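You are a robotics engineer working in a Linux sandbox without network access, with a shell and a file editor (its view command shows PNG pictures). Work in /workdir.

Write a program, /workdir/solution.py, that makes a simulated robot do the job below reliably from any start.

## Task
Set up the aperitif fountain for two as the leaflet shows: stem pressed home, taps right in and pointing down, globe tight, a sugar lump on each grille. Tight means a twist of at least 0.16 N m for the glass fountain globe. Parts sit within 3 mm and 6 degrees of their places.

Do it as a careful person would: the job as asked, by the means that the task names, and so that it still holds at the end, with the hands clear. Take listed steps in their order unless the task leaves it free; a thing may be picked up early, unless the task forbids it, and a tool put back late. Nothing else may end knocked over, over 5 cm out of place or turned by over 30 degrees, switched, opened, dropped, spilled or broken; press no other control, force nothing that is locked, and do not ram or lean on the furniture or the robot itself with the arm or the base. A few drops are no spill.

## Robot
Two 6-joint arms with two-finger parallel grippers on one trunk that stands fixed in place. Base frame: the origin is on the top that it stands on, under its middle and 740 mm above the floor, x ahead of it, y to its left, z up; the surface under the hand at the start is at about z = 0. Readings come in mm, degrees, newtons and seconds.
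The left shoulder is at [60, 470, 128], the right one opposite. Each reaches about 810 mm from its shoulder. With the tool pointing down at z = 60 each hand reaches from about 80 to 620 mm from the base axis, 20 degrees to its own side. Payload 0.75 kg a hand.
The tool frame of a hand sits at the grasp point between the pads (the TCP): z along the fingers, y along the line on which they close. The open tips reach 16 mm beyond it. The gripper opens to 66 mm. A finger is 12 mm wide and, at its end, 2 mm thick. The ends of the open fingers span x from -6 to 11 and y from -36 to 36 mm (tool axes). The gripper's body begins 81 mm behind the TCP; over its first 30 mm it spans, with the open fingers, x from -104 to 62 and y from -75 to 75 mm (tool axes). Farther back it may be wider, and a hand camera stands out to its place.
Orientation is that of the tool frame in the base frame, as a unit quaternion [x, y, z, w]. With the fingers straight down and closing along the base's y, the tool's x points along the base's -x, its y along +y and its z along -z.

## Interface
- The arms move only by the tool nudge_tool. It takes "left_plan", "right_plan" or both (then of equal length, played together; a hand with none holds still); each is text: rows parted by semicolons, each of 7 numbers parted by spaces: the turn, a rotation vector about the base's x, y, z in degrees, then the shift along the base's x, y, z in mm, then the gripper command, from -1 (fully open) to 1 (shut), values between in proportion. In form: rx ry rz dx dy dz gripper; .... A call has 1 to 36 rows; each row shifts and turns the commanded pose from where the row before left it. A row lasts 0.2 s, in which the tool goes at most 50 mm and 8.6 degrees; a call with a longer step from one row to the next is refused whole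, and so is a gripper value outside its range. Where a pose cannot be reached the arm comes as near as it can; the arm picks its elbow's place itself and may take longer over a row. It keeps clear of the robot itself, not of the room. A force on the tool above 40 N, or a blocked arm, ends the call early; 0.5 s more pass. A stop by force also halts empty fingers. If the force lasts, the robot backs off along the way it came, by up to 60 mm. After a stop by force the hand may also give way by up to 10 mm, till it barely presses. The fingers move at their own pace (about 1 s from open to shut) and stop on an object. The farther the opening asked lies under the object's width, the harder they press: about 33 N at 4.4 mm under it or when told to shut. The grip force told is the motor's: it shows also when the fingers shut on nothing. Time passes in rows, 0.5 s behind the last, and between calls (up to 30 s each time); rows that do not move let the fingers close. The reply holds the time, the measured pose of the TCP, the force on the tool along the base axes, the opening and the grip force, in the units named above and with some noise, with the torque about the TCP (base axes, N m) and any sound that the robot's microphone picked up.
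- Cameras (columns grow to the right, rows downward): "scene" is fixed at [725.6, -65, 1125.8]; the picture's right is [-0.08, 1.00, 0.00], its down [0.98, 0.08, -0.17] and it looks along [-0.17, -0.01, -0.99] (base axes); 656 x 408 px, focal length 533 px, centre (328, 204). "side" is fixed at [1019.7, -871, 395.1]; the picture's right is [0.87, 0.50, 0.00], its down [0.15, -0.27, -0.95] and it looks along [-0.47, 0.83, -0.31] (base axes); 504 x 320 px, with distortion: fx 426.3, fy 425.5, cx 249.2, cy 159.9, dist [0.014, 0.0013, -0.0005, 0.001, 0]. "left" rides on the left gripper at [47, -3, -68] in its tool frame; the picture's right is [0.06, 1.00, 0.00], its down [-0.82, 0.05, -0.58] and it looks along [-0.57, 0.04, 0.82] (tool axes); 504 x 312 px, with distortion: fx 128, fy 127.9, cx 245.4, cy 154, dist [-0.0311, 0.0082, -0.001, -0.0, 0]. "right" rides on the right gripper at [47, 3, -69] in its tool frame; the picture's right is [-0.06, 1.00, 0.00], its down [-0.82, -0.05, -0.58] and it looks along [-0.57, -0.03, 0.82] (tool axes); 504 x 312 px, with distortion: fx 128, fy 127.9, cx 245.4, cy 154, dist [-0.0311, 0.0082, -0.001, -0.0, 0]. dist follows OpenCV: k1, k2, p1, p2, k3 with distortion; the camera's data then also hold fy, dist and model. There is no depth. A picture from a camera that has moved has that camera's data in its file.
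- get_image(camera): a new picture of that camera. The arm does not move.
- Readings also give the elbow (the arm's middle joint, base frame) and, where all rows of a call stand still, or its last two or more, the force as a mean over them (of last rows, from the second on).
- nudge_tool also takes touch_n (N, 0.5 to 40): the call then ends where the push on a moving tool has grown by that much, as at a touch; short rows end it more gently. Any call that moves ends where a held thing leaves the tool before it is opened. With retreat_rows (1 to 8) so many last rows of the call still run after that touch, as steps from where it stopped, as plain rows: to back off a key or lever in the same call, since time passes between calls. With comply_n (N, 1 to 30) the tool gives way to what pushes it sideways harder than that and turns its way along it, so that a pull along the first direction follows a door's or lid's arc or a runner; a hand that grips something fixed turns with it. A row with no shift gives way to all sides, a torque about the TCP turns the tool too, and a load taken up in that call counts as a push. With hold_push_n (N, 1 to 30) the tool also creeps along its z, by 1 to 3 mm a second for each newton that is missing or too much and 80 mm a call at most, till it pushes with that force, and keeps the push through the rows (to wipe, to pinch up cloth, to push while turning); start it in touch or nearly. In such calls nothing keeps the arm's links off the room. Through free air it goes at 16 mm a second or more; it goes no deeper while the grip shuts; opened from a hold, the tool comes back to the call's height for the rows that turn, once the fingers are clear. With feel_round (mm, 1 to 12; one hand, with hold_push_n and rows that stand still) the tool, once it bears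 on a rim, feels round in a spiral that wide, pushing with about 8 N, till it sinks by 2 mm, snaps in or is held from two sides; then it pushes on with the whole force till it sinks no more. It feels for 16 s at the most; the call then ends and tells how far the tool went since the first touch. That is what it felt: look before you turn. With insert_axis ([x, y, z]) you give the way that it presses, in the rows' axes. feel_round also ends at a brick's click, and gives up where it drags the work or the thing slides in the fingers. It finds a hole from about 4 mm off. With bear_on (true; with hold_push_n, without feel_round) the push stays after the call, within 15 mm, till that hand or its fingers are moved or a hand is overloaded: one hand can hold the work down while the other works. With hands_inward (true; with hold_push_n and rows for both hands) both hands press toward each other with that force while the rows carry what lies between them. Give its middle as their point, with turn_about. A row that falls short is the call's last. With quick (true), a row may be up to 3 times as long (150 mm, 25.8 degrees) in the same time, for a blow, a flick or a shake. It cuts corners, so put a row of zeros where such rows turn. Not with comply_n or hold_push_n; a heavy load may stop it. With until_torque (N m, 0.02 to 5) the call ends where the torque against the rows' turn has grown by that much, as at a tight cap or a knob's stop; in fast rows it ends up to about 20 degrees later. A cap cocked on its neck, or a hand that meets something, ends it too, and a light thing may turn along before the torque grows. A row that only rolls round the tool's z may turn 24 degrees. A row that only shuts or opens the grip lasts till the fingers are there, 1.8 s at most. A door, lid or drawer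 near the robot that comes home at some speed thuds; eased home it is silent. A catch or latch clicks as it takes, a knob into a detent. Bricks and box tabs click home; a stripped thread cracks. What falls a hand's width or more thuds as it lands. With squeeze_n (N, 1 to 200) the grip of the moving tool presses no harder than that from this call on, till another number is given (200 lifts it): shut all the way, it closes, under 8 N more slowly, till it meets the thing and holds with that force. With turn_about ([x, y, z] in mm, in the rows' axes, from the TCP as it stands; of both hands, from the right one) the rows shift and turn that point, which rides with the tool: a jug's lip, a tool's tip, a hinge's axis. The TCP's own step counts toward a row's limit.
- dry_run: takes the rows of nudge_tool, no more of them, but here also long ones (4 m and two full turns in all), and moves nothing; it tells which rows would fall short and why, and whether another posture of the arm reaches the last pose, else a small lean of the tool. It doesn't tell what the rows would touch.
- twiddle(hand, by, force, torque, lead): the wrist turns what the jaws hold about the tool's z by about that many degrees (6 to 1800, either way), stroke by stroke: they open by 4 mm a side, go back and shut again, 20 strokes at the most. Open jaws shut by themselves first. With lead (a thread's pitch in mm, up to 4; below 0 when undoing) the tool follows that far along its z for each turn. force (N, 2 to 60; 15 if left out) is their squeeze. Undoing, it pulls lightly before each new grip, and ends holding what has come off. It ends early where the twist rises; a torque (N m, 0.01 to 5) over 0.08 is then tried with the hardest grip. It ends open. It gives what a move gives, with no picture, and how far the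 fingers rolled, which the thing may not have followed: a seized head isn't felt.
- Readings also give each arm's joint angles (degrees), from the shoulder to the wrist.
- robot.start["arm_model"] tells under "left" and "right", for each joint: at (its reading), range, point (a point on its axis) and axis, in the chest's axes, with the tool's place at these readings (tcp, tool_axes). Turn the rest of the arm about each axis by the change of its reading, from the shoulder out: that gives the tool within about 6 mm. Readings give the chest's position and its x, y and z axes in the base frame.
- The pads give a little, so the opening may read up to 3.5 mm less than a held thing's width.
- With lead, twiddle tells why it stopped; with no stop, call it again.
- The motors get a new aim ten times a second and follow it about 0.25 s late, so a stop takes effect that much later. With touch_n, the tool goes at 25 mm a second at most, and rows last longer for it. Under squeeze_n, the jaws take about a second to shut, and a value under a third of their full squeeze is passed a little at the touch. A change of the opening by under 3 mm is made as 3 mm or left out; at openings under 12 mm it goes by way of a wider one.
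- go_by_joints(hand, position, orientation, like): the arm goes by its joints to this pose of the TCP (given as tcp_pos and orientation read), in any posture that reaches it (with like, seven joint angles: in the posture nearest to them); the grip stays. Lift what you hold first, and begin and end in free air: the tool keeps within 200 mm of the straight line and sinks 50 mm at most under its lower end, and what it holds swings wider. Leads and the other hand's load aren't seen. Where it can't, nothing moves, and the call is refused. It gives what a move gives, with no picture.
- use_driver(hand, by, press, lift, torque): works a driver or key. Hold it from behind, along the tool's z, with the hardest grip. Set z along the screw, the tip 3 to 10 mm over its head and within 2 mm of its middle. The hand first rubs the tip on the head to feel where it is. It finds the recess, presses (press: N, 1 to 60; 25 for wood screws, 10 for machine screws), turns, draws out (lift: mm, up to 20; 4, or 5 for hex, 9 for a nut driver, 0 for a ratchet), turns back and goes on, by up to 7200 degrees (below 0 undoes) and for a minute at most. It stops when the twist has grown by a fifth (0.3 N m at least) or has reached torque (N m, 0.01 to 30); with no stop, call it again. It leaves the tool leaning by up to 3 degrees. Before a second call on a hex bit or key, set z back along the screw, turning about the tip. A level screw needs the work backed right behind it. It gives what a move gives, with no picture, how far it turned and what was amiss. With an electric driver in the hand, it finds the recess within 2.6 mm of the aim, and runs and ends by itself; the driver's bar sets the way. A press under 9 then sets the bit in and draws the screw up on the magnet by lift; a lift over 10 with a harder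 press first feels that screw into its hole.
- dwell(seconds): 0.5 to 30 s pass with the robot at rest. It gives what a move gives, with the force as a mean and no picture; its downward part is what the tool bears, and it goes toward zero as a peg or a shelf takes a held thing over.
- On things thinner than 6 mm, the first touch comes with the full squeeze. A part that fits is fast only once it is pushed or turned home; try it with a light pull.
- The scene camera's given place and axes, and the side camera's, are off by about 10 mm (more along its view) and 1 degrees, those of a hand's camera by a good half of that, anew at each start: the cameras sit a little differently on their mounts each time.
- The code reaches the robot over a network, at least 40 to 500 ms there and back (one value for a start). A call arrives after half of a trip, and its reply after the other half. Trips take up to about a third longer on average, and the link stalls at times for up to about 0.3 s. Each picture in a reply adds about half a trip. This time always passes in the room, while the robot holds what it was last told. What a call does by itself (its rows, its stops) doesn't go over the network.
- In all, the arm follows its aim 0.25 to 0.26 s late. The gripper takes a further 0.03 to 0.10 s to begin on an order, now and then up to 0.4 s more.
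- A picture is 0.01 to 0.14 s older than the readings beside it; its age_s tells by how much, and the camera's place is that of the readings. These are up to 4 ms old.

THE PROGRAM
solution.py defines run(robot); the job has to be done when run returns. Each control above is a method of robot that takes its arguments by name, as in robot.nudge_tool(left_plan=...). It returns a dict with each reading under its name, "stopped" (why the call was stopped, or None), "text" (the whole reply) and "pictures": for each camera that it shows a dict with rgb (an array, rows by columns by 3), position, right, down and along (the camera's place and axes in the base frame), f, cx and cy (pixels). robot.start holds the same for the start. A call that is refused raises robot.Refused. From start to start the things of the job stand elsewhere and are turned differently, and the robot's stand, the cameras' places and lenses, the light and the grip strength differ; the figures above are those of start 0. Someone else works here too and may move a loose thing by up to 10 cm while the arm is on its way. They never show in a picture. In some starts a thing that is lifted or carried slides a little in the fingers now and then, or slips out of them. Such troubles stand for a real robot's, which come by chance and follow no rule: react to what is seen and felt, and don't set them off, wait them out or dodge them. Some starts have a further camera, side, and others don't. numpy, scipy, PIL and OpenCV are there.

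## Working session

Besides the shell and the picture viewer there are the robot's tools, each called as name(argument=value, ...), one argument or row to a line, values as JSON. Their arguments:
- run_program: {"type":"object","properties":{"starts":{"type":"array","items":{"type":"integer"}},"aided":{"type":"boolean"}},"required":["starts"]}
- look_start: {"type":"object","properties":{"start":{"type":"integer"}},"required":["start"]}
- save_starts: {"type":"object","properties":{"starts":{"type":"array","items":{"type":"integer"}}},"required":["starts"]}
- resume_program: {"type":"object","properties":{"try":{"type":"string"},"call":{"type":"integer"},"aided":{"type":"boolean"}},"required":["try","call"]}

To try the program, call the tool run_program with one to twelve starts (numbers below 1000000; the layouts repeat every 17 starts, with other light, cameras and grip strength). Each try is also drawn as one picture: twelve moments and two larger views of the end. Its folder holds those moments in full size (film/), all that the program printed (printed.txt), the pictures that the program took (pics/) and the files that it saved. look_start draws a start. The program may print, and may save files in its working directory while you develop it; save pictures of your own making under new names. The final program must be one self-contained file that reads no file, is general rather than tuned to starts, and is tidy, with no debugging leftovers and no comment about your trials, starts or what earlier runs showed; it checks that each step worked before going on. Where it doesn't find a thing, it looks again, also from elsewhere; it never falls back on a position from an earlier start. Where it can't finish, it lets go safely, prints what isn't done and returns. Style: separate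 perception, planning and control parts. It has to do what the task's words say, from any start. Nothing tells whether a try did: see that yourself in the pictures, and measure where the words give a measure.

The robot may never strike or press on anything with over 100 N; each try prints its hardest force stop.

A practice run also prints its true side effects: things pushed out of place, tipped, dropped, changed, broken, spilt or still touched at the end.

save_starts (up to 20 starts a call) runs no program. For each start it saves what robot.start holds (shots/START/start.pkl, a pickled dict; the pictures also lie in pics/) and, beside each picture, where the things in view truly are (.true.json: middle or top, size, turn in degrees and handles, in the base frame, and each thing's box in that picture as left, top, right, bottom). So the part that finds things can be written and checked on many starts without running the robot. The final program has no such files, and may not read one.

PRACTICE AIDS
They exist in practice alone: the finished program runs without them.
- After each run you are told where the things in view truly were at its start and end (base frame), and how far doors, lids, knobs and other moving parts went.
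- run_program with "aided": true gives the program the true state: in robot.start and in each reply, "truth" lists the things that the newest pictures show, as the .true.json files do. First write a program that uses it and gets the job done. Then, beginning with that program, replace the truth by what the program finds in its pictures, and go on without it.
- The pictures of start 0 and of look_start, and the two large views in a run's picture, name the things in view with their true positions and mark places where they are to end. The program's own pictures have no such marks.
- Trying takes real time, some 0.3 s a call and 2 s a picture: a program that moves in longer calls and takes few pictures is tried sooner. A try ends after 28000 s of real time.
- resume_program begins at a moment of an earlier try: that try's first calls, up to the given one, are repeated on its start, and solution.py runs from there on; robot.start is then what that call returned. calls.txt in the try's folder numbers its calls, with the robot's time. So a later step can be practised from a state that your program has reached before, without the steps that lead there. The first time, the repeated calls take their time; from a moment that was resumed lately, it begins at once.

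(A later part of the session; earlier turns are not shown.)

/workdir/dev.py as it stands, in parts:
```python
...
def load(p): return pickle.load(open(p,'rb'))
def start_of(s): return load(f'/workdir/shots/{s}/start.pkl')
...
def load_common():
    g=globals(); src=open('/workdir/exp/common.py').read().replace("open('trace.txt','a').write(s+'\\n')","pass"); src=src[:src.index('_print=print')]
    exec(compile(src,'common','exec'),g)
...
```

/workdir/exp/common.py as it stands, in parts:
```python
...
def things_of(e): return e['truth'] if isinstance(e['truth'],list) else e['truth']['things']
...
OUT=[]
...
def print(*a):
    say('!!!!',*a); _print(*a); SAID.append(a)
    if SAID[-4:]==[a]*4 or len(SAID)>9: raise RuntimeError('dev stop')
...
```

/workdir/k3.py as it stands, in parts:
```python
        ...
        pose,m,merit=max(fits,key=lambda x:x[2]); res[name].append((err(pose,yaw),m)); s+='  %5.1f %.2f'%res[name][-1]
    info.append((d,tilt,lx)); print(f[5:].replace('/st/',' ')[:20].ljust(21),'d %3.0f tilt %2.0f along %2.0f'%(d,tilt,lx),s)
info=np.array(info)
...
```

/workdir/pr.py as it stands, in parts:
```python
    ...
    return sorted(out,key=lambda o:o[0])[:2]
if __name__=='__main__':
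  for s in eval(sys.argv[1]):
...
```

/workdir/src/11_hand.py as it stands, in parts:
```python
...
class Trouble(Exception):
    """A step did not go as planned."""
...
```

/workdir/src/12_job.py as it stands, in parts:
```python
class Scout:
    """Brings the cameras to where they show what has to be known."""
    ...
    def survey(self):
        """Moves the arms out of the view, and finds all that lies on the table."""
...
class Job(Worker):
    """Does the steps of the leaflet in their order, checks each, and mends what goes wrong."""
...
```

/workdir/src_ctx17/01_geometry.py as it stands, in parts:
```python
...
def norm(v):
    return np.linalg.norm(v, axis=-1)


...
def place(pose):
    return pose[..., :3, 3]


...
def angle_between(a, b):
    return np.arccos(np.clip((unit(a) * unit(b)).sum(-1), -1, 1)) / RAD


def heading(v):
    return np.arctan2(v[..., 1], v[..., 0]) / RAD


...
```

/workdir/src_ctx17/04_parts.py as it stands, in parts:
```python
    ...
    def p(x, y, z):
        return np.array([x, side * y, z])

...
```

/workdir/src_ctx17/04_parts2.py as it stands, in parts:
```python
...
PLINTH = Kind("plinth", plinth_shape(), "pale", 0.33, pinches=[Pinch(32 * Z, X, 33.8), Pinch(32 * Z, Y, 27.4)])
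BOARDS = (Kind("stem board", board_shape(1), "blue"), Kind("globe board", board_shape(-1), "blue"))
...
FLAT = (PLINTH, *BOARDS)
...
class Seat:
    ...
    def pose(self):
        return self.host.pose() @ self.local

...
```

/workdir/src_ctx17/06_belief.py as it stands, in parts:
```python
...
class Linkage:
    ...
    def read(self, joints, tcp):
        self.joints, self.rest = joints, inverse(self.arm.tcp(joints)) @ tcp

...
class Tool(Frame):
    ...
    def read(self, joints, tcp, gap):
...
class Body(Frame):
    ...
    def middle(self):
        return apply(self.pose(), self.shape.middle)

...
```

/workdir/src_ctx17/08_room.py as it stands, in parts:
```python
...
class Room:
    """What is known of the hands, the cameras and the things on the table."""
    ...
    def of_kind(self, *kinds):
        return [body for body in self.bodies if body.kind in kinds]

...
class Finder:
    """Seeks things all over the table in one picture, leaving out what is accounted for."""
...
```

```bash
cd /workdir && cat src/08_room.py; ls runs/041_start131/pics | head; python3 ov.py 041.131 6 7 9 13
```

```text
ROUGHLY_FLAT = [30, 30, 0.1, 0.05, 0.05, 2]     # how unsure the first pose of a thing is that lies flat on the table


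class Room:
    """What is known of the hands, the cameras and the things on the table."""

    def __init__(self, start):
        self.belief = Belief()
        self.tools = {side: Tool(self.belief, Arm(start, side)) for side in SIDES}
        self.cameras = {"scene": Frame(self.belief, camera_pose(start["pictures"]["scene"]), [10, 10, 16, 1, 1, 1])}
        for side, tool in self.tools.items():
            mount = inverse(read_tcp(start, side)) @ camera_pose(start["pictures"][side])
            self.cameras[side] = Frame(self.belief, mount, [6, 6, 6, 0.5, 0.5, 0.5], tool)
        self.jaws = Body(self.belief, Kind("finger", FINGERS[1], "dark"), np.eye(4), np.zeros(6))
        self.bodies, self.clutter, self.front = [], [], None
        self.suspect = []       # balls round spots where something may lie that has not been made out
        self.failed_grips = []  # poses of a TCP in which the fingers did not get hold
        self.read(start)

    def read(self, reply):
        for side, tool in self.tools.items():
            joints, tcp = np.delete(reply[side + "_joint angles"], 2), read_tcp(reply, side)
            finer = tool.parent.arm.nearest(tcp, joints)
            if np.abs(finer - joints).max() < 0.25:
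                joints = (joints + finer) / 2
            tool.read(joints, tcp, reply[side + "_finger_gap"])

    def add(self, kind, pose, sigma):
        self.bodies.append(Body(self.belief, kind, pose, sigma))
        return self.bodies[-1]

    def arm_as_balls(self, side, at_tool):
        linkage = self.tools[side].parent
        centres, radii, _ = arm_balls(linkage.arm, linkage.joints + linkage.offsets, at_tool)
        return Balls(apply(linkage.stand, centres), radii), np.eye(4)

    def blockers(self, camera, but=None):
        """All that may hide something from a camera."""
        found = [(body.shape, body.pose()) for body in self.bodies if body is not but and body.known and not body.shape.glassy]
        for side, tool in self.tools.items():
            found += tool.fingers() + ([] if side == camera else [self.arm_as_balls(side, GRIPPER_BALLS)])
        return found

    def exposure(self, picture, body):
        """The share of a body's edges in a picture that nothing hides."""
        seen, whole = (Edges(picture, body.shape, body.pose(), blockers).count for blockers in (self.blockers(picture.camera, body), []))
        return seen / max(whole, 1)

    def calibrate_mount(self, picture):
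        """Finds where a hand's camera sits, from the dark fingers in its picture."""
        tool, camera = self.tools[picture.camera], self.cameras[picture.camera]
        dark = 1 / (1 + np.exp((picture.rgb.max(2) - 85) / 10))
        for size, spreads in ((4, (8, 8, 5, 5, 3, 3, 2, 2)), (1.6, (3, 3, 2, 2))):
            picture.pose = camera.pose()
            seen = [(Edges(picture, shape, pose, spacing=5), pose) for shape, pose in tool.fingers()]
            points = np.vstack([apply(pose, edges.local[edges.contours]) for edges, pose in seen])
            normals = np.vstack([edges.normals[edges.contours] for edges, _ in seen])

            def score(samples, spread):
                pixels = picture.project(points - size * samples[:, None])
                inner, outer = (sample(blurred(dark, spread), pixels + normals * spread * s) for s in (-1.2, 1.2))
                return (inner - outer).mean(1)

            camera.reset(tool, shift(size * cross_entropy(score, 3, spreads)) @ picture.pose, [1.5] * 3 + [0.45] * 3)
        matches = []
        for shape, pose in tool.fingers() * 2:
            self.jaws.shape = shape
            self.jaws.reset(tool, pose, [0.15] * 3 + [0.1] * 3)
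            matches.append(sight(self.jaws, camera, picture, []) or 0)
        return min(matches[2:]) > self.jaws.kind.least_match

    def see(self, picture, bodies=None):
        """Learns from a picture, beginning with the largest things in it."""
        camera = self.cameras[picture.camera]
        picture.pose = camera.pose()

        def looming(body):
            return picture.focal[0] * body.shape.radius / norm(body.middle() - place(picture.pose))

        for body in sorted(bodies or self.bodies, key=lambda b: (b.kind not in FLAT, -looming(b))):
            body.match = None
            if body.known and body.kind is not LEAFLET and looming(body) > (9 if body.inspected else 13):
                body.match = sight(body, camera, picture, self.blockers(picture.camera, body))
            picture.matches[body] = body.match or 0

    def lay(self, body, pose, sigma):
        """Notes that a thing lies on the table, where it is known as well as the nearest board is."""
        body.reset(self.landmark(place(pose)), pose, sigma, shift(apply(pose, body.shape.middle)))
        body.known = True

    def landmark(self, point):
        """The nearest board, or else the fixed camera."""
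        return min(self.of_kind(*BOARDS), key=lambda board: norm(board.middle() - point), default=self.cameras["scene"])

    def under(self, point):
        """The spot on the ground under a point."""
        return point * [1, 1, 0] + Z * self.ground(point)

    def has_room(self, kind, pose):
        """Whether a thing can be at a pose without reaching into another that has been made out."""
        points = apply(pose, kind.balls[:, :3])
        return all(body.shape.clearance(apply(inverse(body.pose()), points)).min() > -6
                   for body in self.bodies if body.known and (body.inspected or body.kind is LEAFLET))

    def held_by(self, side):
        return next((body for body in self.bodies if body.parent is self.tools[side]), None)

    def of_kind(self, *kinds):
        return [body for body in self.bodies if body.kind in kinds]

    def ground(self, points):
        """The height of the plinth, a board or the table under points."""
        heights = np.zeros(np.shape(points)[:-1])
        for body in self.of_kind(*FLAT):
            half, top = ((125, 60), SLAB) if body.kind is PLINTH else ((145, 135), BOARD_TOP)
            heights[np.all(np.abs(apply(inverse(body.pose()), points)[..., :2]) < half, -1)] = top
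        return heights


class Finder:
    """Seeks things all over the table in one picture, leaving out what is accounted for."""

    def __init__(self, room, picture):
        self.room, self.picture = room, picture
        picture.pose = room.cameras[picture.camera].pose()
        arms = [room.arm_as_balls(side, gripper_balls(tool.gap)) for side, tool in room.tools.items() if side != picture.camera]
        self.hidden = picture.covered(arms, 9) | picture.covered(sum((tool.fingers() for tool in room.tools.values()), []), 4)
        self.views = [(picture, room.blockers(picture.camera))]

    def evidence(self, hue, hidden=-0.6, grounds=BOARDS):
        known = [(body.shape, body.pose()) for body in self.room.bodies if body.known and body.kind not in grounds]
        taken = self.picture.covered(known + self.room.clutter, 2)
        return np.where(self.hidden, hidden, np.where(taken, -0.6, 2 * hue - 1))

    def table_front(self):
        """How far ahead the table reaches."""
        plain = from_above(self.picture, 1 - 2 * np.minimum(2 * self.picture.standout, 1), 0)[:, 40:-40].mean(1)
        return GRID[np.cumsum(plain * (GRID[:, 0, 0] > 450)).argmax(), 0, 0]

    def table_cells(self):
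        return (GRID[..., 0] > 190) & (GRID[..., 0] < self.room.front + 10)

    def on_the_table(self, pose):
        """The pose flat on the table that looks like a given one."""
        return frame(self.picture.on_plane(self.picture.project(place(pose)), 0), Z, pose[:3, 0])

    def flat_things(self, kinds, count):
        """The kinds and poses of large flat things that look alike at first sight, as they do when turned round."""
        found = []
        for score, pose in likely_poses(kinds[0], self.picture, self.evidence(self.picture.hues[kinds[0].colour], 0), self.table_cells()):
            if score > 0.6 and len(found) < count:
                fits = [(kind, *polish(kind, pose @ turn(Z, angle), self.views)) for kind in kinds for angle in range(0, 360, 90)]
                kind, pose, *_ = max(fits, key=lambda fit: fit[-1])
                found.append((kind, self.on_the_table(pose)))
        return found

    def moved(self, body):
        """The pose of a flat thing that may have been pushed over the table by a hand's width."""
        steps = np.arange(-108, 109, 4)
        blockers = [blocker for blocker in self.views[0][1] if norm(place(blocker[1]) - body.middle()) > 200]
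        poses = body.pose() @ turn(Z, np.arange(-30, 31, 3))
        return self.on_the_table(best_fit(body.kind, poses, np.array(list(itertools.product(steps, steps, [0]))), [(self.picture, blockers)], 3)[0])

    def leaflet(self):
        """The pose of the leaflet, which stands between the arms and faces the work."""
        between_the_arms = (GRID[..., 0] < 330) & (np.abs(GRID[..., 1]) < 330)
        facing = [pose for pose in lying_poses(LEAFLET, 2) if pose[0, 0] > 0.8]
        evidence = self.evidence(self.picture.hues["pale"], 0)
        found = likely_poses(LEAFLET, self.picture, evidence, between_the_arms, facing, [200, 0, 130] - place(self.picture.pose))
        return self.on_the_table(polish(LEAFLET, found[0][1], self.views)[0]) if found else None

    def clutter(self):
        """Balls over all that is too large to be a part."""
        unknown = (from_above(self.picture, self.evidence(self.picture.standout), 40) > 0) & (GRID[..., 0] < self.room.front - 40)
        cores = cv2.erode((unknown & self.table_cells()).astype(np.uint8), disc(62 / CELL), borderValue=0)
        spots = GRID[::8, ::8][(unknown & (cv2.dilate(cores, disc(100 / CELL)) > 0))[::8, ::8]]
        return [(Balls(np.vstack([spots + 25 * Z, spots + 70 * Z]), np.full(2 * len(spots), 28)), np.eye(4))] if len(spots) else []

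    def part(self, kind, shunned=(), near=None):
        """The likeliest pose of a part, away from spots where it was sought in vain; None if none is likely."""
        allowed, line = self.table_cells(), -Z
        for spot in shunned:
            allowed &= norm((GRID - spot)[..., :2]) > 22
        if near is not None:
            allowed &= norm((GRID - near)[..., :2]) < 70 + kind.shape.radius
            line = near - place(self.picture.pose)
        hue, grounds = self.picture.hues[kind.colour], BOARDS
        if kind.colour != "pale" and (shunned or near is not None):
            plinth = self.picture.covered([(body.shape, body.pose()) for body in self.room.of_kind(PLINTH)], 2)
            hue, grounds = np.where(plinth, ramp(hue, 0.7, 1), hue), FLAT
        likely = likely_poses(kind, self.picture, self.evidence(hue, grounds=grounds), allowed, line=line)
        best = (0, None)
        for score, pose in likely:
            if score > max(0.3, likely[0][0] - 0.15):
                pose, _, merit = fit_lying(kind, self.room.under(apply(pose, kind.shape.middle)), self.views, 3)
                best = max(best, ((score + merit / 2) * self.room.has_room(kind, pose), pose), key=lambda found: found[0])
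        return best[1]
000_left.json
000_left.png
000_right.json
000_right.png
000_scene.json
000_scene.png
000_side.json
000_side.png
003_left.json
003_left.png
```

View /workdir/v/a.jpg

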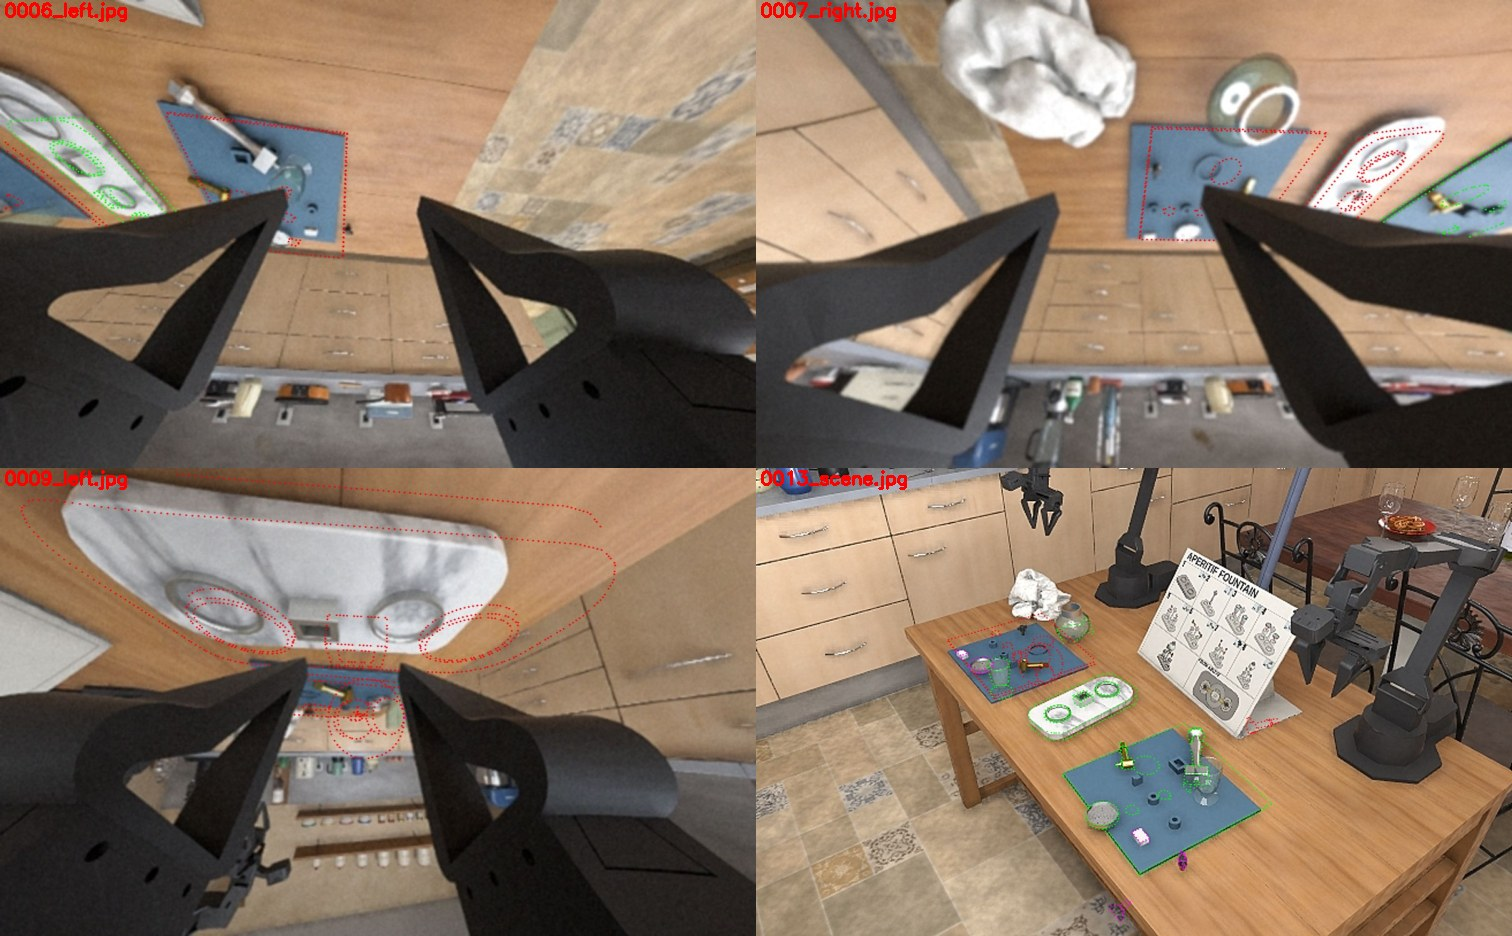

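```bash
cd /workdir && cat dev.py | head -60; sed -n 1,60p exp/common.py | cut -c1-200; cat sc.py | head -50; ls runs/041_start131/st | head -5; cat runs/041_start131/calls.txt | head -8 | cut -c1-200
```

```text
import glob,pickle,sys,time,json,os
for _f in sorted(glob.glob('/workdir/src/[0-9][0-9]_*.py')): exec(compile(open(_f).read(),_f,'exec'))
np.set_printoptions(precision=2,suppress=True,linewidth=200)
def load(p): return pickle.load(open(p,'rb'))
def start_of(s): return load(f'/workdir/shots/{s}/start.pkl')
def sheet(tiles,cols,fn='/workdir/v/a.jpg'):
    tiles=list(tiles)
    while len(tiles)%cols: tiles.append(tiles[0]*0)
    cv2.imwrite(fn,np.vstack([np.hstack(tiles[i:i+cols]) for i in range(0,len(tiles),cols)]),[1,88])
def zoom(P,uv,half,size,marks=(),gamma=0.85,label=''):
    size=np.broadcast_to(size,2); k=size[0]/(2*half); M=np.array([[k,0,size[0]/2-uv[0]*k],[0,k,size[1]/2-uv[1]*k]])
    im=cv2.warpAffine(P.rgb[...,::-1],M,tuple(int(s) for s in size),flags=cv2.INTER_CUBIC)
    im=np.ascontiguousarray((255*(np.clip(im,0,255)/255.)**gamma).astype(np.uint8))
    for pts,col in marks:
        for p in np.asarray(pts).reshape(-1,2)@M[:,:2].T+M[:,2]:
            if np.all(np.abs(p)<5000): cv2.circle(im,(int(p[0]*16),int(p[1]*16)),18,col,-1,cv2.LINE_AA,4)
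    cv2.putText(im,str(label),(4,16),0,0.5,(0,0,255),1)
    return im
def tcp_read(r,h):
    T=shift(r[h+'_tcp_pos']); T[:3,:3]=Rotation.from_quat(r[h+'_orientation']).as_matrix(); return T
def load_common():
    g=globals(); src=open('/workdir/exp/common.py').read().replace("open('trace.txt','a').write(s+'\\n')","pass"); src=src[:src.index('_print=print')]
    exec(compile(src,'common','exec'),g)
def snaps(run): return sorted(glob.glob(f'/workdir/runs/{run}/st/*.z'))
def snap(run,n): return unsnap(max(f for f in snaps(run) if int(f.split('/')[-1][:4])<=n))

import pickle,time,traceback,os,io
np.set_printoptions(precision=2,suppress=True,linewidth=200)
def things_of(e): return e['truth'] if isinstance(e['truth'],list) else e['truth']['things']
KINDS={k.name:k for k in (PLINTH,LEAFLET,STEM,GLASS,GRILLE,LUMP,TAP,KEY,GLOBE,*BOARDS)}
BY_WORD=dict(stem=STEM,glass=GLASS,grille=GRILLE,lump=LUMP,tap=TAP,key=KEY,globe=GLOBE)
OUT=[]
def say(*a):
    s=' '.join(('%.2f'%x if isinstance(x,(float,np.floating)) else str(x)) for x in a)
    open('trace.txt','a').write(s+'\n')
class Spy:
    """dev wrapper: counts and logs calls"""
    def __init__(s,robot): s.r=robot; s.start=robot.start; s.Refused=robot.Refused; s.n=0; s.log=[]; s.truth=None
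    def __getattr__(s,name):
        def call(**k):
            r=getattr(s.r,name)(**k); s.n+=1
            if 'truth' in r and name=='get_image': s.truth=things_of(r)
            s.log.append((s.n,name,k,{a:b for a,b in r.items() if a not in('pictures',)}))
            if name!='get_image':
                extra=[l for l in r['text'].split('\n') if not l.startswith(('left_','right_','t:','chest'))]
                extra=[l for l in extra if l.strip()]
                extra=[l for l in extra if 'joints allow' not in l and 'stops so far' not in l]
                if extra or r.get('stopped'): say('  #',s.n,extra)
            return r
        return call
class Pk(pickle.Pickler):
    def persistent_id(s,o):
        if isinstance(o,Spy): return 'robot'
        if isinstance(o,Kind) and o.name in KINDS: return 'k'+o.name
        if isinstance(o,Shape):
            for k in KINDS.values():
                if o is k.shape: return 's'+k.name
        if isinstance(o,type) and o.__name__ in globals() and globals()[o.__name__] is o and o.__module__==Kind.__module__: return 'c'+o.__name__
    def reducer_override(s,o):
        if type(o).__module__==Kind.__module__ and not isinstance(o,type) and hasattr(o,'__dict__') and not callable(o):
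            return object.__new__,(type(o),),{k:v for k,v in o.__dict__.items() if k not in('prepare','place_plinth','tints','standout','colours','greenery','hues')}
        return NotImplemented
def unpk(f,robot):
    class U(pickle.Unpickler):
        def persistent_load(s,i):
            return robot if i=='robot' else KINDS[i[1:]] if i[0]=='k' else KINDS[i[1:]].shape if i[0]=='s' else globals()[i[1:]]
    r=U(open(f,'rb') if isinstance(f,str) else f).load()
    for o in r:
        for q in (o,getattr(o,'room',None)):
            if isinstance(q,Room): q.__dict__.setdefault('failed_grips',[])
        for st in getattr(o,'seats',[]): st.__dict__.setdefault('snapped',st.kind is STEM and st.done)
    return r
def checkpoint(w,tag,*more):
    os.makedirs('ck',exist_ok=True); Pk(open('ck/%04d_%s.pkl'%(w.robot.n,tag),'wb')).dump((w.robot.n,w,*more)); say('== checkpoint',w.robot.n,tag)
def overlay(room,P,n):
    os.makedirs('ov',exist_ok=True); k=2.4
    im=cv2.resize(np.clip(P.rgb[...,::-1],0,255).astype(np.uint8),None,fx=k,fy=k,interpolation=cv2.INTER_CUBIC)
    P.pose=room.cameras[P.camera].pose()
    for b in room.bodies:
        if b.known and b.kind is not LEAFLET:
            for p in Edges(P,b.shape,b.pose(),room.blockers(P.camera,b),spacing=3).pixels:
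                cv2.circle(im,(int(((p[0]+.5)*k-.5)*16),int(((p[1]+.5)*k-.5)*16)),14,(0,255,0) if b.seen() else (0,0,255) if b.match else (255,0,255),-1,cv2.LINE_AA,4)
    cv2.imwrite('ov/%04d_%s.jpg'%(n,P.camera),im,[1,80])
def snapshot(w,P):
    import zlib
exec(open('/workdir/dev.py').read()); load_common()
run=sys.argv[1].replace('.','_start'); side=sys.argv[2]; a,b=int(sys.argv[3]),int(sys.argv[4]); T0=None
for n,name,k,r in load(f'runs/{run}/log.pkl'):
    if not a<=n<=b: continue
    if name=='get_image':
        th=things_of(r); print(n,'img',[(t['name'].split()[-1],t['centre'],t['yaw'],t['tilt']) for t in th if t['name'].split()[-1] in('globe','plinth','stem') and not t['name'].startswith('board')]); continue
    T=tcp_read(r,side); T0=T if T0 is None else T0
    print(n,'t %.1f'%r['t'],difference(T,T0).round(1),'F',r[side+'_contact_force'],'T',r[side+'_ft_torque'],r[side+'_finger_gap'],r[side+'_gripper_force'],r.get('heard',''))
0006_left.z
0007_right.z
0009_left.z
0013_scene.z
0015_left.z
1 1.8 s go_by_joints
2 3.8 s go_by_joints
3 4.1 s get_image
4 4.9 s get_image
5 5.7 s get_image
6 9.5 s get_image
7 10.3 s get_image
8 46.2 s nudge_tool
```

```bash
cd /workdir && sed -n '/^def sight/,$p' src/06_belief.py; cat src/07_search.py | sed -n 1,75p
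```

```text
def sight(body, camera, picture, blockers):
    """Fits a body's edges in a picture and lets the belief learn from it if they match.

    Gives the share of the edges that match, or None if too little of the body is in view.
    """
    belief = body.belief
    picture.pose = camera.pose()
    edges = Edges(picture, body.shape, body.pose(), blockers)
    if edges.count < 14:
        return None
    link = body.motion() - camera.motion()
    values, vectors = np.linalg.eigh(link @ belief.covariance @ link.T)
    root = vectors * np.sqrt(np.maximum(values, 1e-14))
    blur = np.sqrt(np.mean(np.square(edges.rows(body.pose()) @ root).sum(1)))
    if blur > 1.6:
        centre = shift(body.middle())
        steps = np.linalg.solve(twists(centre), root)
        thinned = slice(None, None, 1 + edges.count // 120)
        points, normals = apply(inverse(centre) @ body.pose(), edges.local[thinned]), edges.normals[thinned]

        def score(samples, spread):
            pixels = picture.pixels(apply(inverse(picture.pose) @ nudged(centre, samples @ steps.T), points))
            return edges.layer.respond(pixels, normals, spread).mean(1) - 0.003 * np.square(samples).sum(1)

        best = cross_entropy(score, 6, [s for s in (6, 6, 4, 4, 2, 2, 1, 1) if s < 1.3 * blur])
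        belief.error = belief.covariance @ link.T @ np.linalg.lstsq(root.T, best, rcond=None)[0]
    for reach, width in ((5, 2.2), (3, 1.2), (2, 0.8))[int(blur < 0.8):]:
        picture.pose = camera.pose()
        edges = Edges(picture, body.shape, body.pose(), blockers)
        if edges.count < 10:
            belief.discard()
            return None
        edges.search(reach)
        for _ in range(2):
            information, pull = edges.information(body.pose(), width)
            belief.propose(link, information, pull)
            picture.pose = camera.pose()
    match = edges.match(body.pose())
    surprise = norm(np.linalg.lstsq(root, link @ belief.error, rcond=None)[0])
    if match > body.kind.least_match and surprise < 6.5:
        belief.accept(link, information)
    else:
        belief.discard()
        match = min(match, body.kind.least_match)
    picture.pose = camera.pose()
    return match


def lying_poses(kind, step, ups=None):
    """Ways in which a thing can lie with its middle over the origin, on the plane z = 0."""
    poses = []
    for up in ups or kind.ups:
        upright = inverse(frame(np.zeros(3), up, X if abs(unit(up)[0]) < 0.7 else Z)) @ shift(-kind.shape.middle)
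        upright = shift(-Z * apply(upright, kind.shape.hull)[:, 2].min()) @ upright
        same = angle_between(kind.alike[:, :3, :3] @ up, up) < 1
        poses.extend(turn(Z, np.arange(0, 360 / same.sum(), step if same.sum() < 5 else 360)) @ upright)
    return poses


def fitness(edges, pixels, spread):
    """How well edges at those pixels agree with the picture's edges and with what stands out in it."""
    picture, rim = edges.picture, edges.contours
    inner, outer = (sample(picture.standout, pixels[..., rim, :] + s * edges.normals[rim]) for s in (-1.5, 2))
    return edges.layer.respond(pixels, edges.normals, spread).mean(-1) + (inner - outer).sum(-1) / max(rim.sum(), 1)


# How far a fit may stray from its first pose.
FREE, FIRM, SPUN, STILL = np.array([[6, 6, 5, 14, 14, 14], [6, 6, 1, 0.6, 0.6, 14], [3, 3, 3, 0.7, 0.7, 20], [0.2] * 6])


def polish(kind, pose, views, spread=FREE):
    """Fits a pose to the edges in several views: pairs of a picture and what may hide things in it.

    Gives the pose, the share of edges that match, and a score to compare fits by.
    """
    middle, first = shift(kind.shape.middle), pose
    prior = np.diag(spread ** -2)
    for reach, width in ((6, 3), (4, 2), (3, 1.2), (2, 0.8)):
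        seen = [Edges(picture, kind.shape, pose, blockers) for picture, blockers in views]
        seen = [edges.search(reach) for edges in seen if edges.count > 5]
        for _ in range(2):
            information, pull, steps = prior, -prior @ difference(pose @ middle, first @ middle), twists(pose @ middle)
            for more, further in (edges.information(pose, width) for edges in seen):
                information, pull = information + steps.T @ more @ steps, pull + steps.T @ further
            pose = nudged(pose @ middle, np.linalg.solve(information, pull)) @ inverse(middle)
    if not seen:
        return pose, 0, 0
    shares = unit([min(edges.count, 80) for edges in seen]) ** 2
    match = shares @ [edges.match(pose) for edges in seen]
    score = shares @ [fitness(edges, edges.picture.project(apply(pose, edges.local)), 0) for edges in seen]
    return pose, match, match + score / 2


def best_fit(kind, poses, shifts, views, count=8, spread=FREE):
    """The best fit of a thing that is near one of some poses, shifted by one of some shifts."""
    guesses = []
    for pose in poses:
        scores = np.zeros(len(shifts))
        for picture, blockers in views:
            edges = Edges(picture, kind.shape, pose, blockers, spacing=3)
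            if edges.count > 5:
                scores += fitness(edges, picture.project(apply(pose, edges.local) + shifts[:, None]), 1)
        guesses.append((scores.max(), shift(shifts[scores.argmax()]) @ pose))
    chosen = []
    for _, pose in sorted(guesses, key=lambda guess: -guess[0]):
        if len(chosen) < count and all(distance(pose @ kind.alike, other)[1].min() > 20 for other in chosen):
            chosen.append(pose)
    return max((polish(kind, pose, views, spread) for pose in chosen), key=lambda fit: fit[2])


def fit_lying(kind, spot, views, reach, tumbled=False, step=0):
    """The best fit of a thing near a spot: lying firmly on it, unless a leaning or raised pose is clearly better.

    It may lean over a step of some height, by which the ground falls away near the spot.
    """
    def fit(ups, heights, count, spread):
        poses = shift(spot) @ lying_poses(kind, 8 if kind.shape.radius > 60 else 15, ups)
        shifts = np.arange(-reach, reach + 1, 3)
        return best_fit(kind, poses, np.array(list(itertools.product(shifts, shifts, heights))), views, count, spread)

    firm, free = fit(kind.rests, [0], 4, FIRM), fit(kind.ups, np.arange(9, -1 - 0.7 * step, -4.5), 8, FREE)
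```

```bash
cd /workdir && ls runs/041_start131 runs | head -120 | tr '\n' ' '; cat runs/041_start131/pics/005_scene.json | head -c 900; echo; sed -n '/^def run/,$p' exp/common.py | cut -c1-220; sed -n 1,75p src/06_belief.py
```

```text
runs: 002_start0 003_start16 004_start3 005_start16 006_start16 007_start0 008_start2 009_start3 010_start2 011_start3 011_start5 012_start3 013_start3 014_start20 014_start3 014_start37 015_start5 016_start3 016_start4 016_start9 017_start9 018_start9 019_start9 020_start9 022_start0 022_start1 022_start12 022_start7 023_start0 023_start1 023_start12 023_start2 024_start1 024_start2 024_start3 024_start5 025_start1 026_start0 026_start3 026_start4 026_start6 027_start0 027_start3 027_start4 027_start6 028_start16 028_start2 028_start5 028_start7 029_start5 030_start0 030_start1 030_start3 030_start4 030_start6 030_start9 031_start9 032_start10 032_start11 032_start13 032_start8 033_start10 034_start13 034_start14 034_start15 034_start8 035_start8 036_start102 036_start103 036_start104 036_start105 036_start106 036_start107 037_start104 037_start108 037_start109 037_start110 037_start111 037_start112 037_start113 037_start114 037_start115 037_start116 037_start117 037_start118 038_start108 038_start111 038_start113 038_start114 038_start116 038_start118 038_start119 038_start120 038_start121 038_start122 038_start123 038_start124 041_start125 041_start126 041_start127 041_start128 041_start129 041_start130 041_start131 041_start132 041_start133 041_start134 041_start135 041_start136  runs/041_start131: calls.txt ck film film.png log.pkl ov pics printed.txt {"position": [1021.9, 904.6, 802.4], "right": [-0.8129, 0.5825, 0.0], "down": [0.35, 0.4885, -0.7993], "along": [-0.4656, -0.6497, -0.6009], "f": 500.2, "cx": 328.0, "cy": 204.0, "age_s":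 0.089}
def run(robot):
    spy=Spy(robot); t=time.time()
    try:
        if robot.start['t']>0:
            spy.n,w=unpk(open('/workdir/exp/resume.txt').read().split()[0],spy); w.room.read(robot.start)
            w.__dict__.setdefault('drags',9); w.__dict__.setdefault('reviewed',False)
            for h in w.hands.values(): h.__dict__.setdefault('roll',np.zeros(3))
            for st in w.seats: st.__dict__.setdefault('unscrewed',FITS[st.kind].thread)
            if 'recover' in open('/workdir/exp/resume.txt').read(): w.recover()
        else: w=Job(spy)
        main(w)
        say('END',[nm(s.kind) for s in w.seats if not s.done],'calls',spy.n,'real %.0f cpu %.0f'%(time.time()-t,time.process_time()))
    except Exception as e:
        say(traceback.format_exc())
        if "dev stop" not in str(e): _print(traceback.format_exc()[-250:])
    pickle.dump(spy.log,open('log.pkl','wb'))
def main(w): w.run()


class Belief:
    """The joint uncertainty of everything that is estimated: an extended Kalman filter."""

    SIZE = 180

    def __init__(self):
        self.error = np.zeros(self.SIZE)
        self.covariance = np.zeros((self.SIZE, self.SIZE))
        self.members = []

    def claim(self, member, sigma):
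        first = self.members[-1].slot.stop if self.members else 0
        self.members.append(member)
        member.slot = slice(first, first + len(sigma))
        self.forget(member.slot, np.diag(np.square(sigma)))

    def forget(self, slot, covariance):
        self.covariance[slot], self.covariance[:, slot] = 0, 0
        self.covariance[slot, slot] = covariance

    def propose(self, link, information, pull):
        """Tries the error that best explains a measured motion; link takes errors to that motion."""
        cross = self.covariance @ link.T
        gain = np.linalg.inv(np.eye(len(link)) + information @ link @ cross)
        self.error = cross @ gain @ (pull + information @ link @ self.error)

    def accept(self, link, information):
        cross = self.covariance @ link.T
        self.covariance -= cross @ np.linalg.solve(np.eye(len(link)) + information @ link @ cross, information) @ cross.T
        self.covariance = (self.covariance + self.covariance.T) / 2
        for member in self.members:
            member.absorb(self.error[member.slot])
        self.discard()

    def discard(self):
        self.error = np.zeros(self.SIZE)


class Frame:
    """A pose that is estimated, relative to a parent or to the room."""

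    def __init__(self, belief, local, sigma, parent=None):
        self.belief, self.local, self.parent = belief, local, parent
        belief.claim(self, sigma)

    def absorb(self, error):
        self.local = nudged(self.local, error) if error.any() else self.local

    def pose(self):
        error = self.belief.error[self.slot]
        local = nudged(self.local, error) if error.any() else self.local
        return self.parent.pose() @ local if self.parent else local

    def motion(self):
        """The motion of space with which it moves for each error of the belief, as columns."""
        if not self.parent:
            columns, outer = np.zeros((6, self.belief.SIZE)), np.eye(4)
        else:
            columns, outer = self.parent.motion(), self.parent.pose()
        columns[:, self.slot] += carried(outer) @ twists(self.local)
        return columns

    def _spread(self, sigma, axes):
        """The covariance of steps of that size in some axes, which are given in the room."""
        if axes is None:
            return np.diag(np.square(sigma))
        inner = inverse(self.parent.pose()) @ axes if self.parent else axes
        steps = np.linalg.solve(twists(self.local), carried(inner) @ twists(np.eye(4))) * sigma
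        return steps @ steps.T

    def reset(self, parent, pose, sigma, axes=None):
        """Puts it at a pose in the room, from now on carried by that parent."""
        self.parent = parent
```

save_starts(
  starts=[102,103,104,105,106,107,108,109,110,111,112,113,114,115,116,117,118,119,120,121],
)

```text
shots/102: start.pkl, pics/000_scene.true.json, pics/000_right.true.json, pics/000_left.true.json, pics/000_side.true.json
shots/103: start.pkl, pics/000_scene.true.json, pics/000_right.true.json, pics/000_left.true.json, pics/000_side.true.json
shots/104: start.pkl, pics/000_scene.true.json, pics/000_right.true.json, pics/000_left.true.json, pics/000_side.true.json
shots/105: start.pkl, pics/000_scene.true.json, pics/000_right.true.json, pics/000_left.true.json, pics/000_side.true.json
shots/106: start.pkl, pics/000_scene.true.json, pics/000_right.true.json, pics/000_left.true.json, pics/000_side.true.json
shots/107: start.pkl, pics/000_scene.true.json, pics/000_right.true.json, pics/000_left.true.json, pics/000_side.true.json
shots/108: start.pkl, pics/000_scene.true.json, pics/000_right.true.json, pics/000_left.true.json, pics/000_side.true.json
shots/109: start.pkl, pics/000_scene.true.json, pics/000_right.true.json, pics/000_left.true.json, pics/000_side.true.json
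shots/110: start.pkl, pics/000_scene.true.json, pics/000_right.true.json, pics/000_left.true.json, pics/000_side.true.json
shots/111: start.pkl, pics/000_scene.true.json, pics/000_right.true.json, pics/000_left.true.json, pics/000_side.true.json
shots/112: start.pkl, pics/000_scene.true.json, pics/000_right.true.json, pics/000_left.true.json, pics/000_side.true.json
shots/113: start.pkl, pics/000_scene.true.json, pics/000_right.true.json, pics/000_left.true.json, pics/000_side.true.json
shots/114: start.pkl, pics/000_scene.true.json, pics/000_right.true.json, pics/000_left.true.json, pics/000_side.true.json
shots/115: start.pkl, pics/000_scene.true.json, pics/000_right.true.json, pics/000_left.true.json, pics/000_side.true.json
shots/116: start.pkl, pics/000_scene.true.json, pics/000_right.true.json, pics/000_left.true.json, pics/000_side.true.json
shots/117: start.pkl, pics/000_scene.true.json, pics/000_right.true.json, pics/000_left.true.json, pics/000_side.true.json
shots/118: start.pkl, pics/000_scene.true.json, pics/000_right.true.json, pics/000_left.true.json, pics/000_side.true.json
shots/119: start.pkl, pics/000_scene.true.json, pics/000_right.true.json, pics/000_left.true.json, pics/000_side.true.json
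shots/120: start.pkl, pics/000_scene.true.json, pics/000_right.true.json, pics/000_left.true.json, pics/000_side.true.json
shots/121: start.pkl, pics/000_scene.true.json, pics/000_right.true.json, pics/000_left.true.json, pics/000_side.true.json
```

save_starts(
  starts=[122,123,124,125,126,127,128,129,130,131,132,133,134,135,136],
)

```text
shots/122: start.pkl, pics/000_scene.true.json, pics/000_right.true.json, pics/000_left.true.json, pics/000_side.true.json
shots/123: start.pkl, pics/000_scene.true.json, pics/000_right.true.json, pics/000_left.true.json, pics/000_side.true.json
shots/124: start.pkl, pics/000_scene.true.json, pics/000_right.true.json, pics/000_left.true.json, pics/000_side.true.json
shots/125: start.pkl, pics/000_scene.true.json, pics/000_right.true.json, pics/000_left.true.json, pics/000_side.true.json
shots/126: start.pkl, pics/000_scene.true.json, pics/000_right.true.json, pics/000_left.true.json, pics/000_side.true.json
shots/127: start.pkl, pics/000_scene.true.json, pics/000_right.true.json, pics/000_left.true.json, pics/000_side.true.json
shots/128: start.pkl, pics/000_scene.true.json, pics/000_right.true.json, pics/000_left.true.json, pics/000_side.true.json
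shots/129: start.pkl, pics/000_scene.true.json, pics/000_right.true.json, pics/000_left.true.json, pics/000_side.true.json
shots/130: start.pkl, pics/000_scene.true.json, pics/000_right.true.json, pics/000_left.true.json, pics/000_side.true.json
shots/131: start.pkl, pics/000_scene.true.json, pics/000_right.true.json, pics/000_left.true.json, pics/000_side.true.json
shots/132: start.pkl, pics/000_scene.true.json, pics/000_right.true.json, pics/000_left.true.json, pics/000_side.true.json
shots/133: start.pkl, pics/000_scene.true.json, pics/000_right.true.json, pics/000_left.true.json, pics/000_side.true.json
shots/134: start.pkl, pics/000_scene.true.json, pics/000_right.true.json, pics/000_left.true.json, pics/000_side.true.json
shots/135: start.pkl, pics/000_scene.true.json, pics/000_right.true.json, pics/000_left.true.json, pics/000_side.true.json
shots/136: start.pkl, pics/000_scene.true.json, pics/000_right.true.json, pics/000_left.true.json, pics/000_side.true.json
```

```bash
cd /workdir && cat > sv.py <<'EOF'
# python3 sv.py "[starts]" : replays the survey of recorded runs
exec(open('/workdir/dev.py').read()); load_common()
from PIL import Image
def run_of(s): return max(d for d in glob.glob('/workdir/runs/0[34]*_start%d'%s) if os.path.exists(d+'/pics/005_scene.png'))
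class Replay:
    class Refused(Exception): pass
    def __init__(s,n):
        s.start=start_of(n); s.d=run_of(n); s.log=load(s.d+'/log.pkl'); s.n=0
    def go_by_joints(s,**k): s.n+=1; assert s.log[s.n-1][1]=='go_by_joints'; return s.log[s.n-1][3]
    def get_image(s,camera):
        s.n=max(s.n,2); n=next(e[0] for e in s.log[s.n:7]+s.log[2:7] if e[1]=='get_image' and e[2]['camera']==camera); s.n=n
        d=json.load(open('%s/pics/%03d_%s.json'%(s.d,n,camera))); d['rgb']=np.array(Image.open('%s/pics/%03d_%s.png'%(s.d,n,camera)).convert('RGB'))
        return {'pictures':{camera:d}}
    def nudge_tool(s,**k): raise Trouble('move')
    def things(s):
        out={}
        for e in s.log[2:7]:
            if 'truth' in e[3]:
                for t in things_of(e[3]): out.setdefault((t['name'],round(t['centre'][1]/40)),t)
        return list(out.values())
def errs(w,th):
    o=[]
    for b in w.room.of_kind(*FLAT):
        c=[t for t in th if t['name'].startswith('board' if b.kind in BOARDS else 'marble')]
        t=min(c,key=lambda t:norm(np.array(t['centre'])-b.middle())); d=place(b.pose())[:2]-t['centre'][:2]
        y=heading(b.pose()[:2,0])-t['yaw']; y=(y+90)%180-90 if b.kind is PLINTH else (y+180)%360-180
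        o.append('%s%s %2.0f %+4.0f'%('P' if b.kind is PLINTH else BOARDS.index(b.kind),'' if b.kind is PLINTH else t['name'].split()[-1][0],norm(d),y))
    return ' | '.join(o)
if __name__=='__main__':
    Scout.guess_parts=lambda *a,**k:None; Finder.leaflet=lambda f:None; Finder.clutter=lambda f:[]
    _see=Room.see; OUT=[]
    def see(r,p,bodies=None):
        _see(r,p,bodies); OUT.append(p.camera[0]+':'+','.join('%.2f'%p.matches[b] for b in r.of_kind(*FLAT)))
        if len(sys.argv)>2: print('   ',OUT[-1],errs(w,R.things()))
    Room.see=see
    for s in eval(sys.argv[1]):
        R=Replay(s); w=Job(R); OUT.clear(); t=time.time()
        try: w.survey()
        except Trouble as e: print(e)
        c=R.start['pictures']['scene']
        print(s,'tilt %2.0f'%angle_between(np.array(c['along']),-Z),errs(w,R.things()),' '.join(OUT),'%.0fs'%(time.time()-t),flush=True)
EOF
export OMP_NUM_THREADS=1; (python3 sv.py "range(102,120)" > /tmp/s1.txt 2>&1 & python3 sv.py "range(120,137)" > /tmp/s2.txt 2>&1; wait; cat /tmp/s1.txt /tmp/s2.txt)
```

```text
Traceback (most recent call last):
  File "/workdir/sv.py", line 38, in <module>
    try: w.survey()
         ~~~~~~~~^^
  File "common", line 75, in g
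  File "/workdir/src/12_job.py", line 74, in survey
    self.look(side)
    ~~~~~~~~~^^^^^^
  File "common", line 68, in look
  File "common", line 62, in snapshot
AttributeError: 'Replay' object has no attribute 'truth'
Traceback (most recent call last):
  File "/workdir/sv.py", line 38, in <module>
    try: w.survey()
         ~~~~~~~~^^
  File "common", line 75, in g
  File "/workdir/src/12_job.py", line 74, in survey
    self.look(side)
    ~~~~~~~~~^^^^^^
  File "common", line 68, in look
  File "common", line 62, in snapshot
AttributeError: 'Replay' object has no attribute 'truth'
```

```bash
cd /workdir && sed -i '2s/.*/exec(open("\/workdir\/dev.py").read())\ndef things_of(e): return e["truth"] if isinstance(e["truth"],list) else e["truth"]["things"]/' sv.py && export OMP_NUM_THREADS=1; (python3 sv.py "range(102,120)" > /tmp/s1.txt 2>&1 & python3 sv.py "range(120,137)" > /tmp/s2.txt 2>&1; wait; cat /tmp/s1.txt /tmp/s2.txt); ls -d st ov 2>/dev/null
```

```text
102 tilt 19 1g  8   +0 | 0s  8   +0 | P  8   -0 s:0.76,0.74,0.68 l:0.59,0.59,0.58 r:0.51,0.45,0.61 3s
103 tilt 13 1g 10   -1 | 0s  8   -1 | P  9   -0 s:0.63,0.70,0.68 l:0.60,0.52,0.59 r:0.49,0.57,0.58 3s
104 tilt 13 1g  8   -0 | 0s  5   +0 | P  7   -0 s:0.78,0.76,0.68 l:0.60,0.51,0.61 r:0.54,0.51,0.35 3s
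105 tilt  9 1g  6   -0 | 0s  8   -0 | P  7   -0 s:0.65,0.82,0.78 l:0.52,0.64,0.65 r:0.59,0.59,0.35 3s
106 tilt 16 0s  1   +0 | 1g  3   -0 | P  1   -0 s:0.69,0.74,0.80 l:0.58,0.39,0.59 r:0.77,0.57,0.63 3s
107 tilt 20 1s 589   +2 | 0s 14   +0 | P 15   +0 s:0.66,0.70,0.72 l:0.32,0.55,0.51 r:0.61,0.46,0.37 3s
108 tilt 19 1g 10   -1 | 0s  1   -1 | P  6   -1 s:0.67,0.78,0.63 l:0.53,0.59,0.62 r:0.54,0.25,0.38 3s
109 tilt  7 1s 605   +0 | 0s  7   +1 | P  7   +1 s:0.82,0.75,0.79 l:0.50,0.64,0.59 r:0.63,0.62,0.59 3s
110 tilt  6 0s  4   -1 | 1g  6   +0 | P  5   -0 s:0.76,0.69,0.82 l:0.59,0.54,0.55 r:0.79,0.50,0.60 3s
111 tilt  6 1g  8   -0 | 0s 10   -0 | P  8   -1 s:0.69,0.71,0.75 l:0.29,0.65,0.57 r:0.44,0.62,0.63 4s
112 tilt 18 1g  6   +0 | 0s  9   -0 | P  7   -1 s:0.64,0.75,0.64 l:0.52,0.55,0.39 r:0.57,0.52,0.37 3s
113 tilt 16 1g  8   -0 | 0s  7   -1 | P  8   -0 s:0.64,0.78,0.68 l:0.51,0.56,0.57 r:0.60,0.73,0.62 3s
114 tilt  0 1g 14   -0 | 0s 17   -0 | P 15   -0 s:0.74,0.67,0.81 l:0.32,0.54,0.37 r:0.52,0.54,0.37 3s
115 tilt 14 0s  2   +0 | 1g  9   +0 | P  6   +0 s:0.76,0.60,0.68 l:0.56,0.56,0.61 r:0.74,0.56,0.66 3s
Traceback (most recent call last):
  File "/workdir/sv.py", line 38, in <module>
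    R=Replay(s); w=Job(R); OUT.clear(); t=time.time()
  File "/workdir/sv.py", line 9, in __init__
    s.start=start_of(n); s.d=run_of(n); s.log=load(s.d+'/log.pkl'); s.n=0
                             ~~~~~~^^^
  File "/workdir/sv.py", line 5, in run_of
    def run_of(s): return max(d for d in glob.glob('/workdir/runs/0[34]*_start%d'%s) if os.path.exists(d+'/pics/005_scene.png'))
                          ~~~^^^^^^^^^^^^^^^^^^^^^^^^^^^^^^^^^^^^^^^^^^^^^^^^^^^^^^^^^^^^^^^^^^^^^^^^^^^^^^^^^^^^^^^^^^^^^^^^^^^
ValueError: max() iterable argument is empty
120 tilt 15 0s  2   -1 | 1g  5   -1 | P  2   -0 s:0.72,0.70,0.74 l:0.68,0.41,0.40 r:0.62,0.47,0.61 4s
121 tilt 20 0s  4   -0 | 1g  9   -0 | P  7   -1 s:0.77,0.72,0.67 l:0.57,0.76,0.50 r:0.42,0.46,0.63 3s
122 tilt 17 1g  8   +0 | 0s 10   -0 | P  9   -0 s:0.66,0.73,0.73 l:0.50,0.60,0.55 r:0.54,0.56,0.35 3s
123 tilt 16 1g  2   -0 | 0s  3   +0 | P  2   -0 s:0.74,0.76,0.73 l:0.38,0.64,0.54 r:0.54,0.82,0.54 3s
124 tilt 18 1g  7   +0 | 0s  6   -0 | P  7   +1 s:0.68,0.72,0.76 l:0.45,0.58,0.54 r:0.52,0.67,0.53 4s
125 tilt 14 1g  7   -0 | 0s  7   +0 | P  7   +0 s:0.68,0.82,0.68 l:0.57,0.60,0.55 r:0.67,0.55,0.53 4s
126 tilt 17 1s 608   -0 | 0s 17   -0 | P 19   -0 s:0.74,0.79,0.74 l:0.36,0.53,0.47 r:0.54,0.61,0.42 5s
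127 tilt 12 0s  7   -1 | 1g  7   -0 | P  6   -1 s:0.70,0.67,0.76 l:0.53,0.42,0.58 r:0.81,0.49,0.51 4s
Traceback (most recent call last):
  File "/workdir/sv.py", line 38, in <module>
    R=Replay(s); w=Job(R); OUT.clear(); t=time.time()
  File "/workdir/sv.py", line 9, in __init__
    s.start=start_of(n); s.d=run_of(n); s.log=load(s.d+'/log.pkl'); s.n=0
                             ~~~~~~^^^
  File "/workdir/sv.py", line 5, in run_of
    def run_of(s): return max(d for d in glob.glob('/workdir/runs/0[34]*_start%d'%s) if os.path.exists(d+'/pics/005_scene.png'))
                          ~~~^^^^^^^^^^^^^^^^^^^^^^^^^^^^^^^^^^^^^^^^^^^^^^^^^^^^^^^^^^^^^^^^^^^^^^^^^^^^^^^^^^^^^^^^^^^^^^^^^^^
ValueError: max() iterable argument is empty
st
```

```bash
cd /workdir && rm -rf st; ls runs/038_start116/pics | head -14 | tr '\n' ' '; ls runs/041_start128/pics | head -24 | tr '\n' ' '; head -9 runs/041_start128/calls.txt; head -4 runs/041_start128/trace.txt
```

```text
000_left.json 000_left.png 000_right.json 000_right.png 000_scene.json 000_scene.png 000_side.json 000_side.png 003_left.json 003_left.png 004_right.json 004_right.png 006_scene.json 006_scene.png 000_left.json 000_left.png 000_right.json 000_right.png 000_scene.json 000_scene.png 000_side.json 000_side.png 003_left.json 003_left.png 004_right.json 004_right.png 006_scene.json 006_scene.png 007_left.json 007_left.png 008_right.json 008_right.png 011_right.json 011_right.png 013_right.json 013_right.png 020_right.json 020_right.png 1 2.1 s go_by_joints
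2 4.1 s go_by_joints
3 4.4 s get_image
4 5.3 s get_image
5 6.1 s get_image
6 9.9 s get_image
7 10.7 s get_image
8 42.1 s nudge_tool
9 42.5 s get_image
  look 6 left board:0.32 board:0.53 plinth:0.37 (2.7s)
  look 7 right board:0.47 board:0.66 plinth:0.57 (2.1s)
survey plinth True [479.0, -17.0, 19.0] -10.00 0 est [477.76 -11.67  19.01] -10.73 0.01
survey leaflet True n o   t r u t h
```

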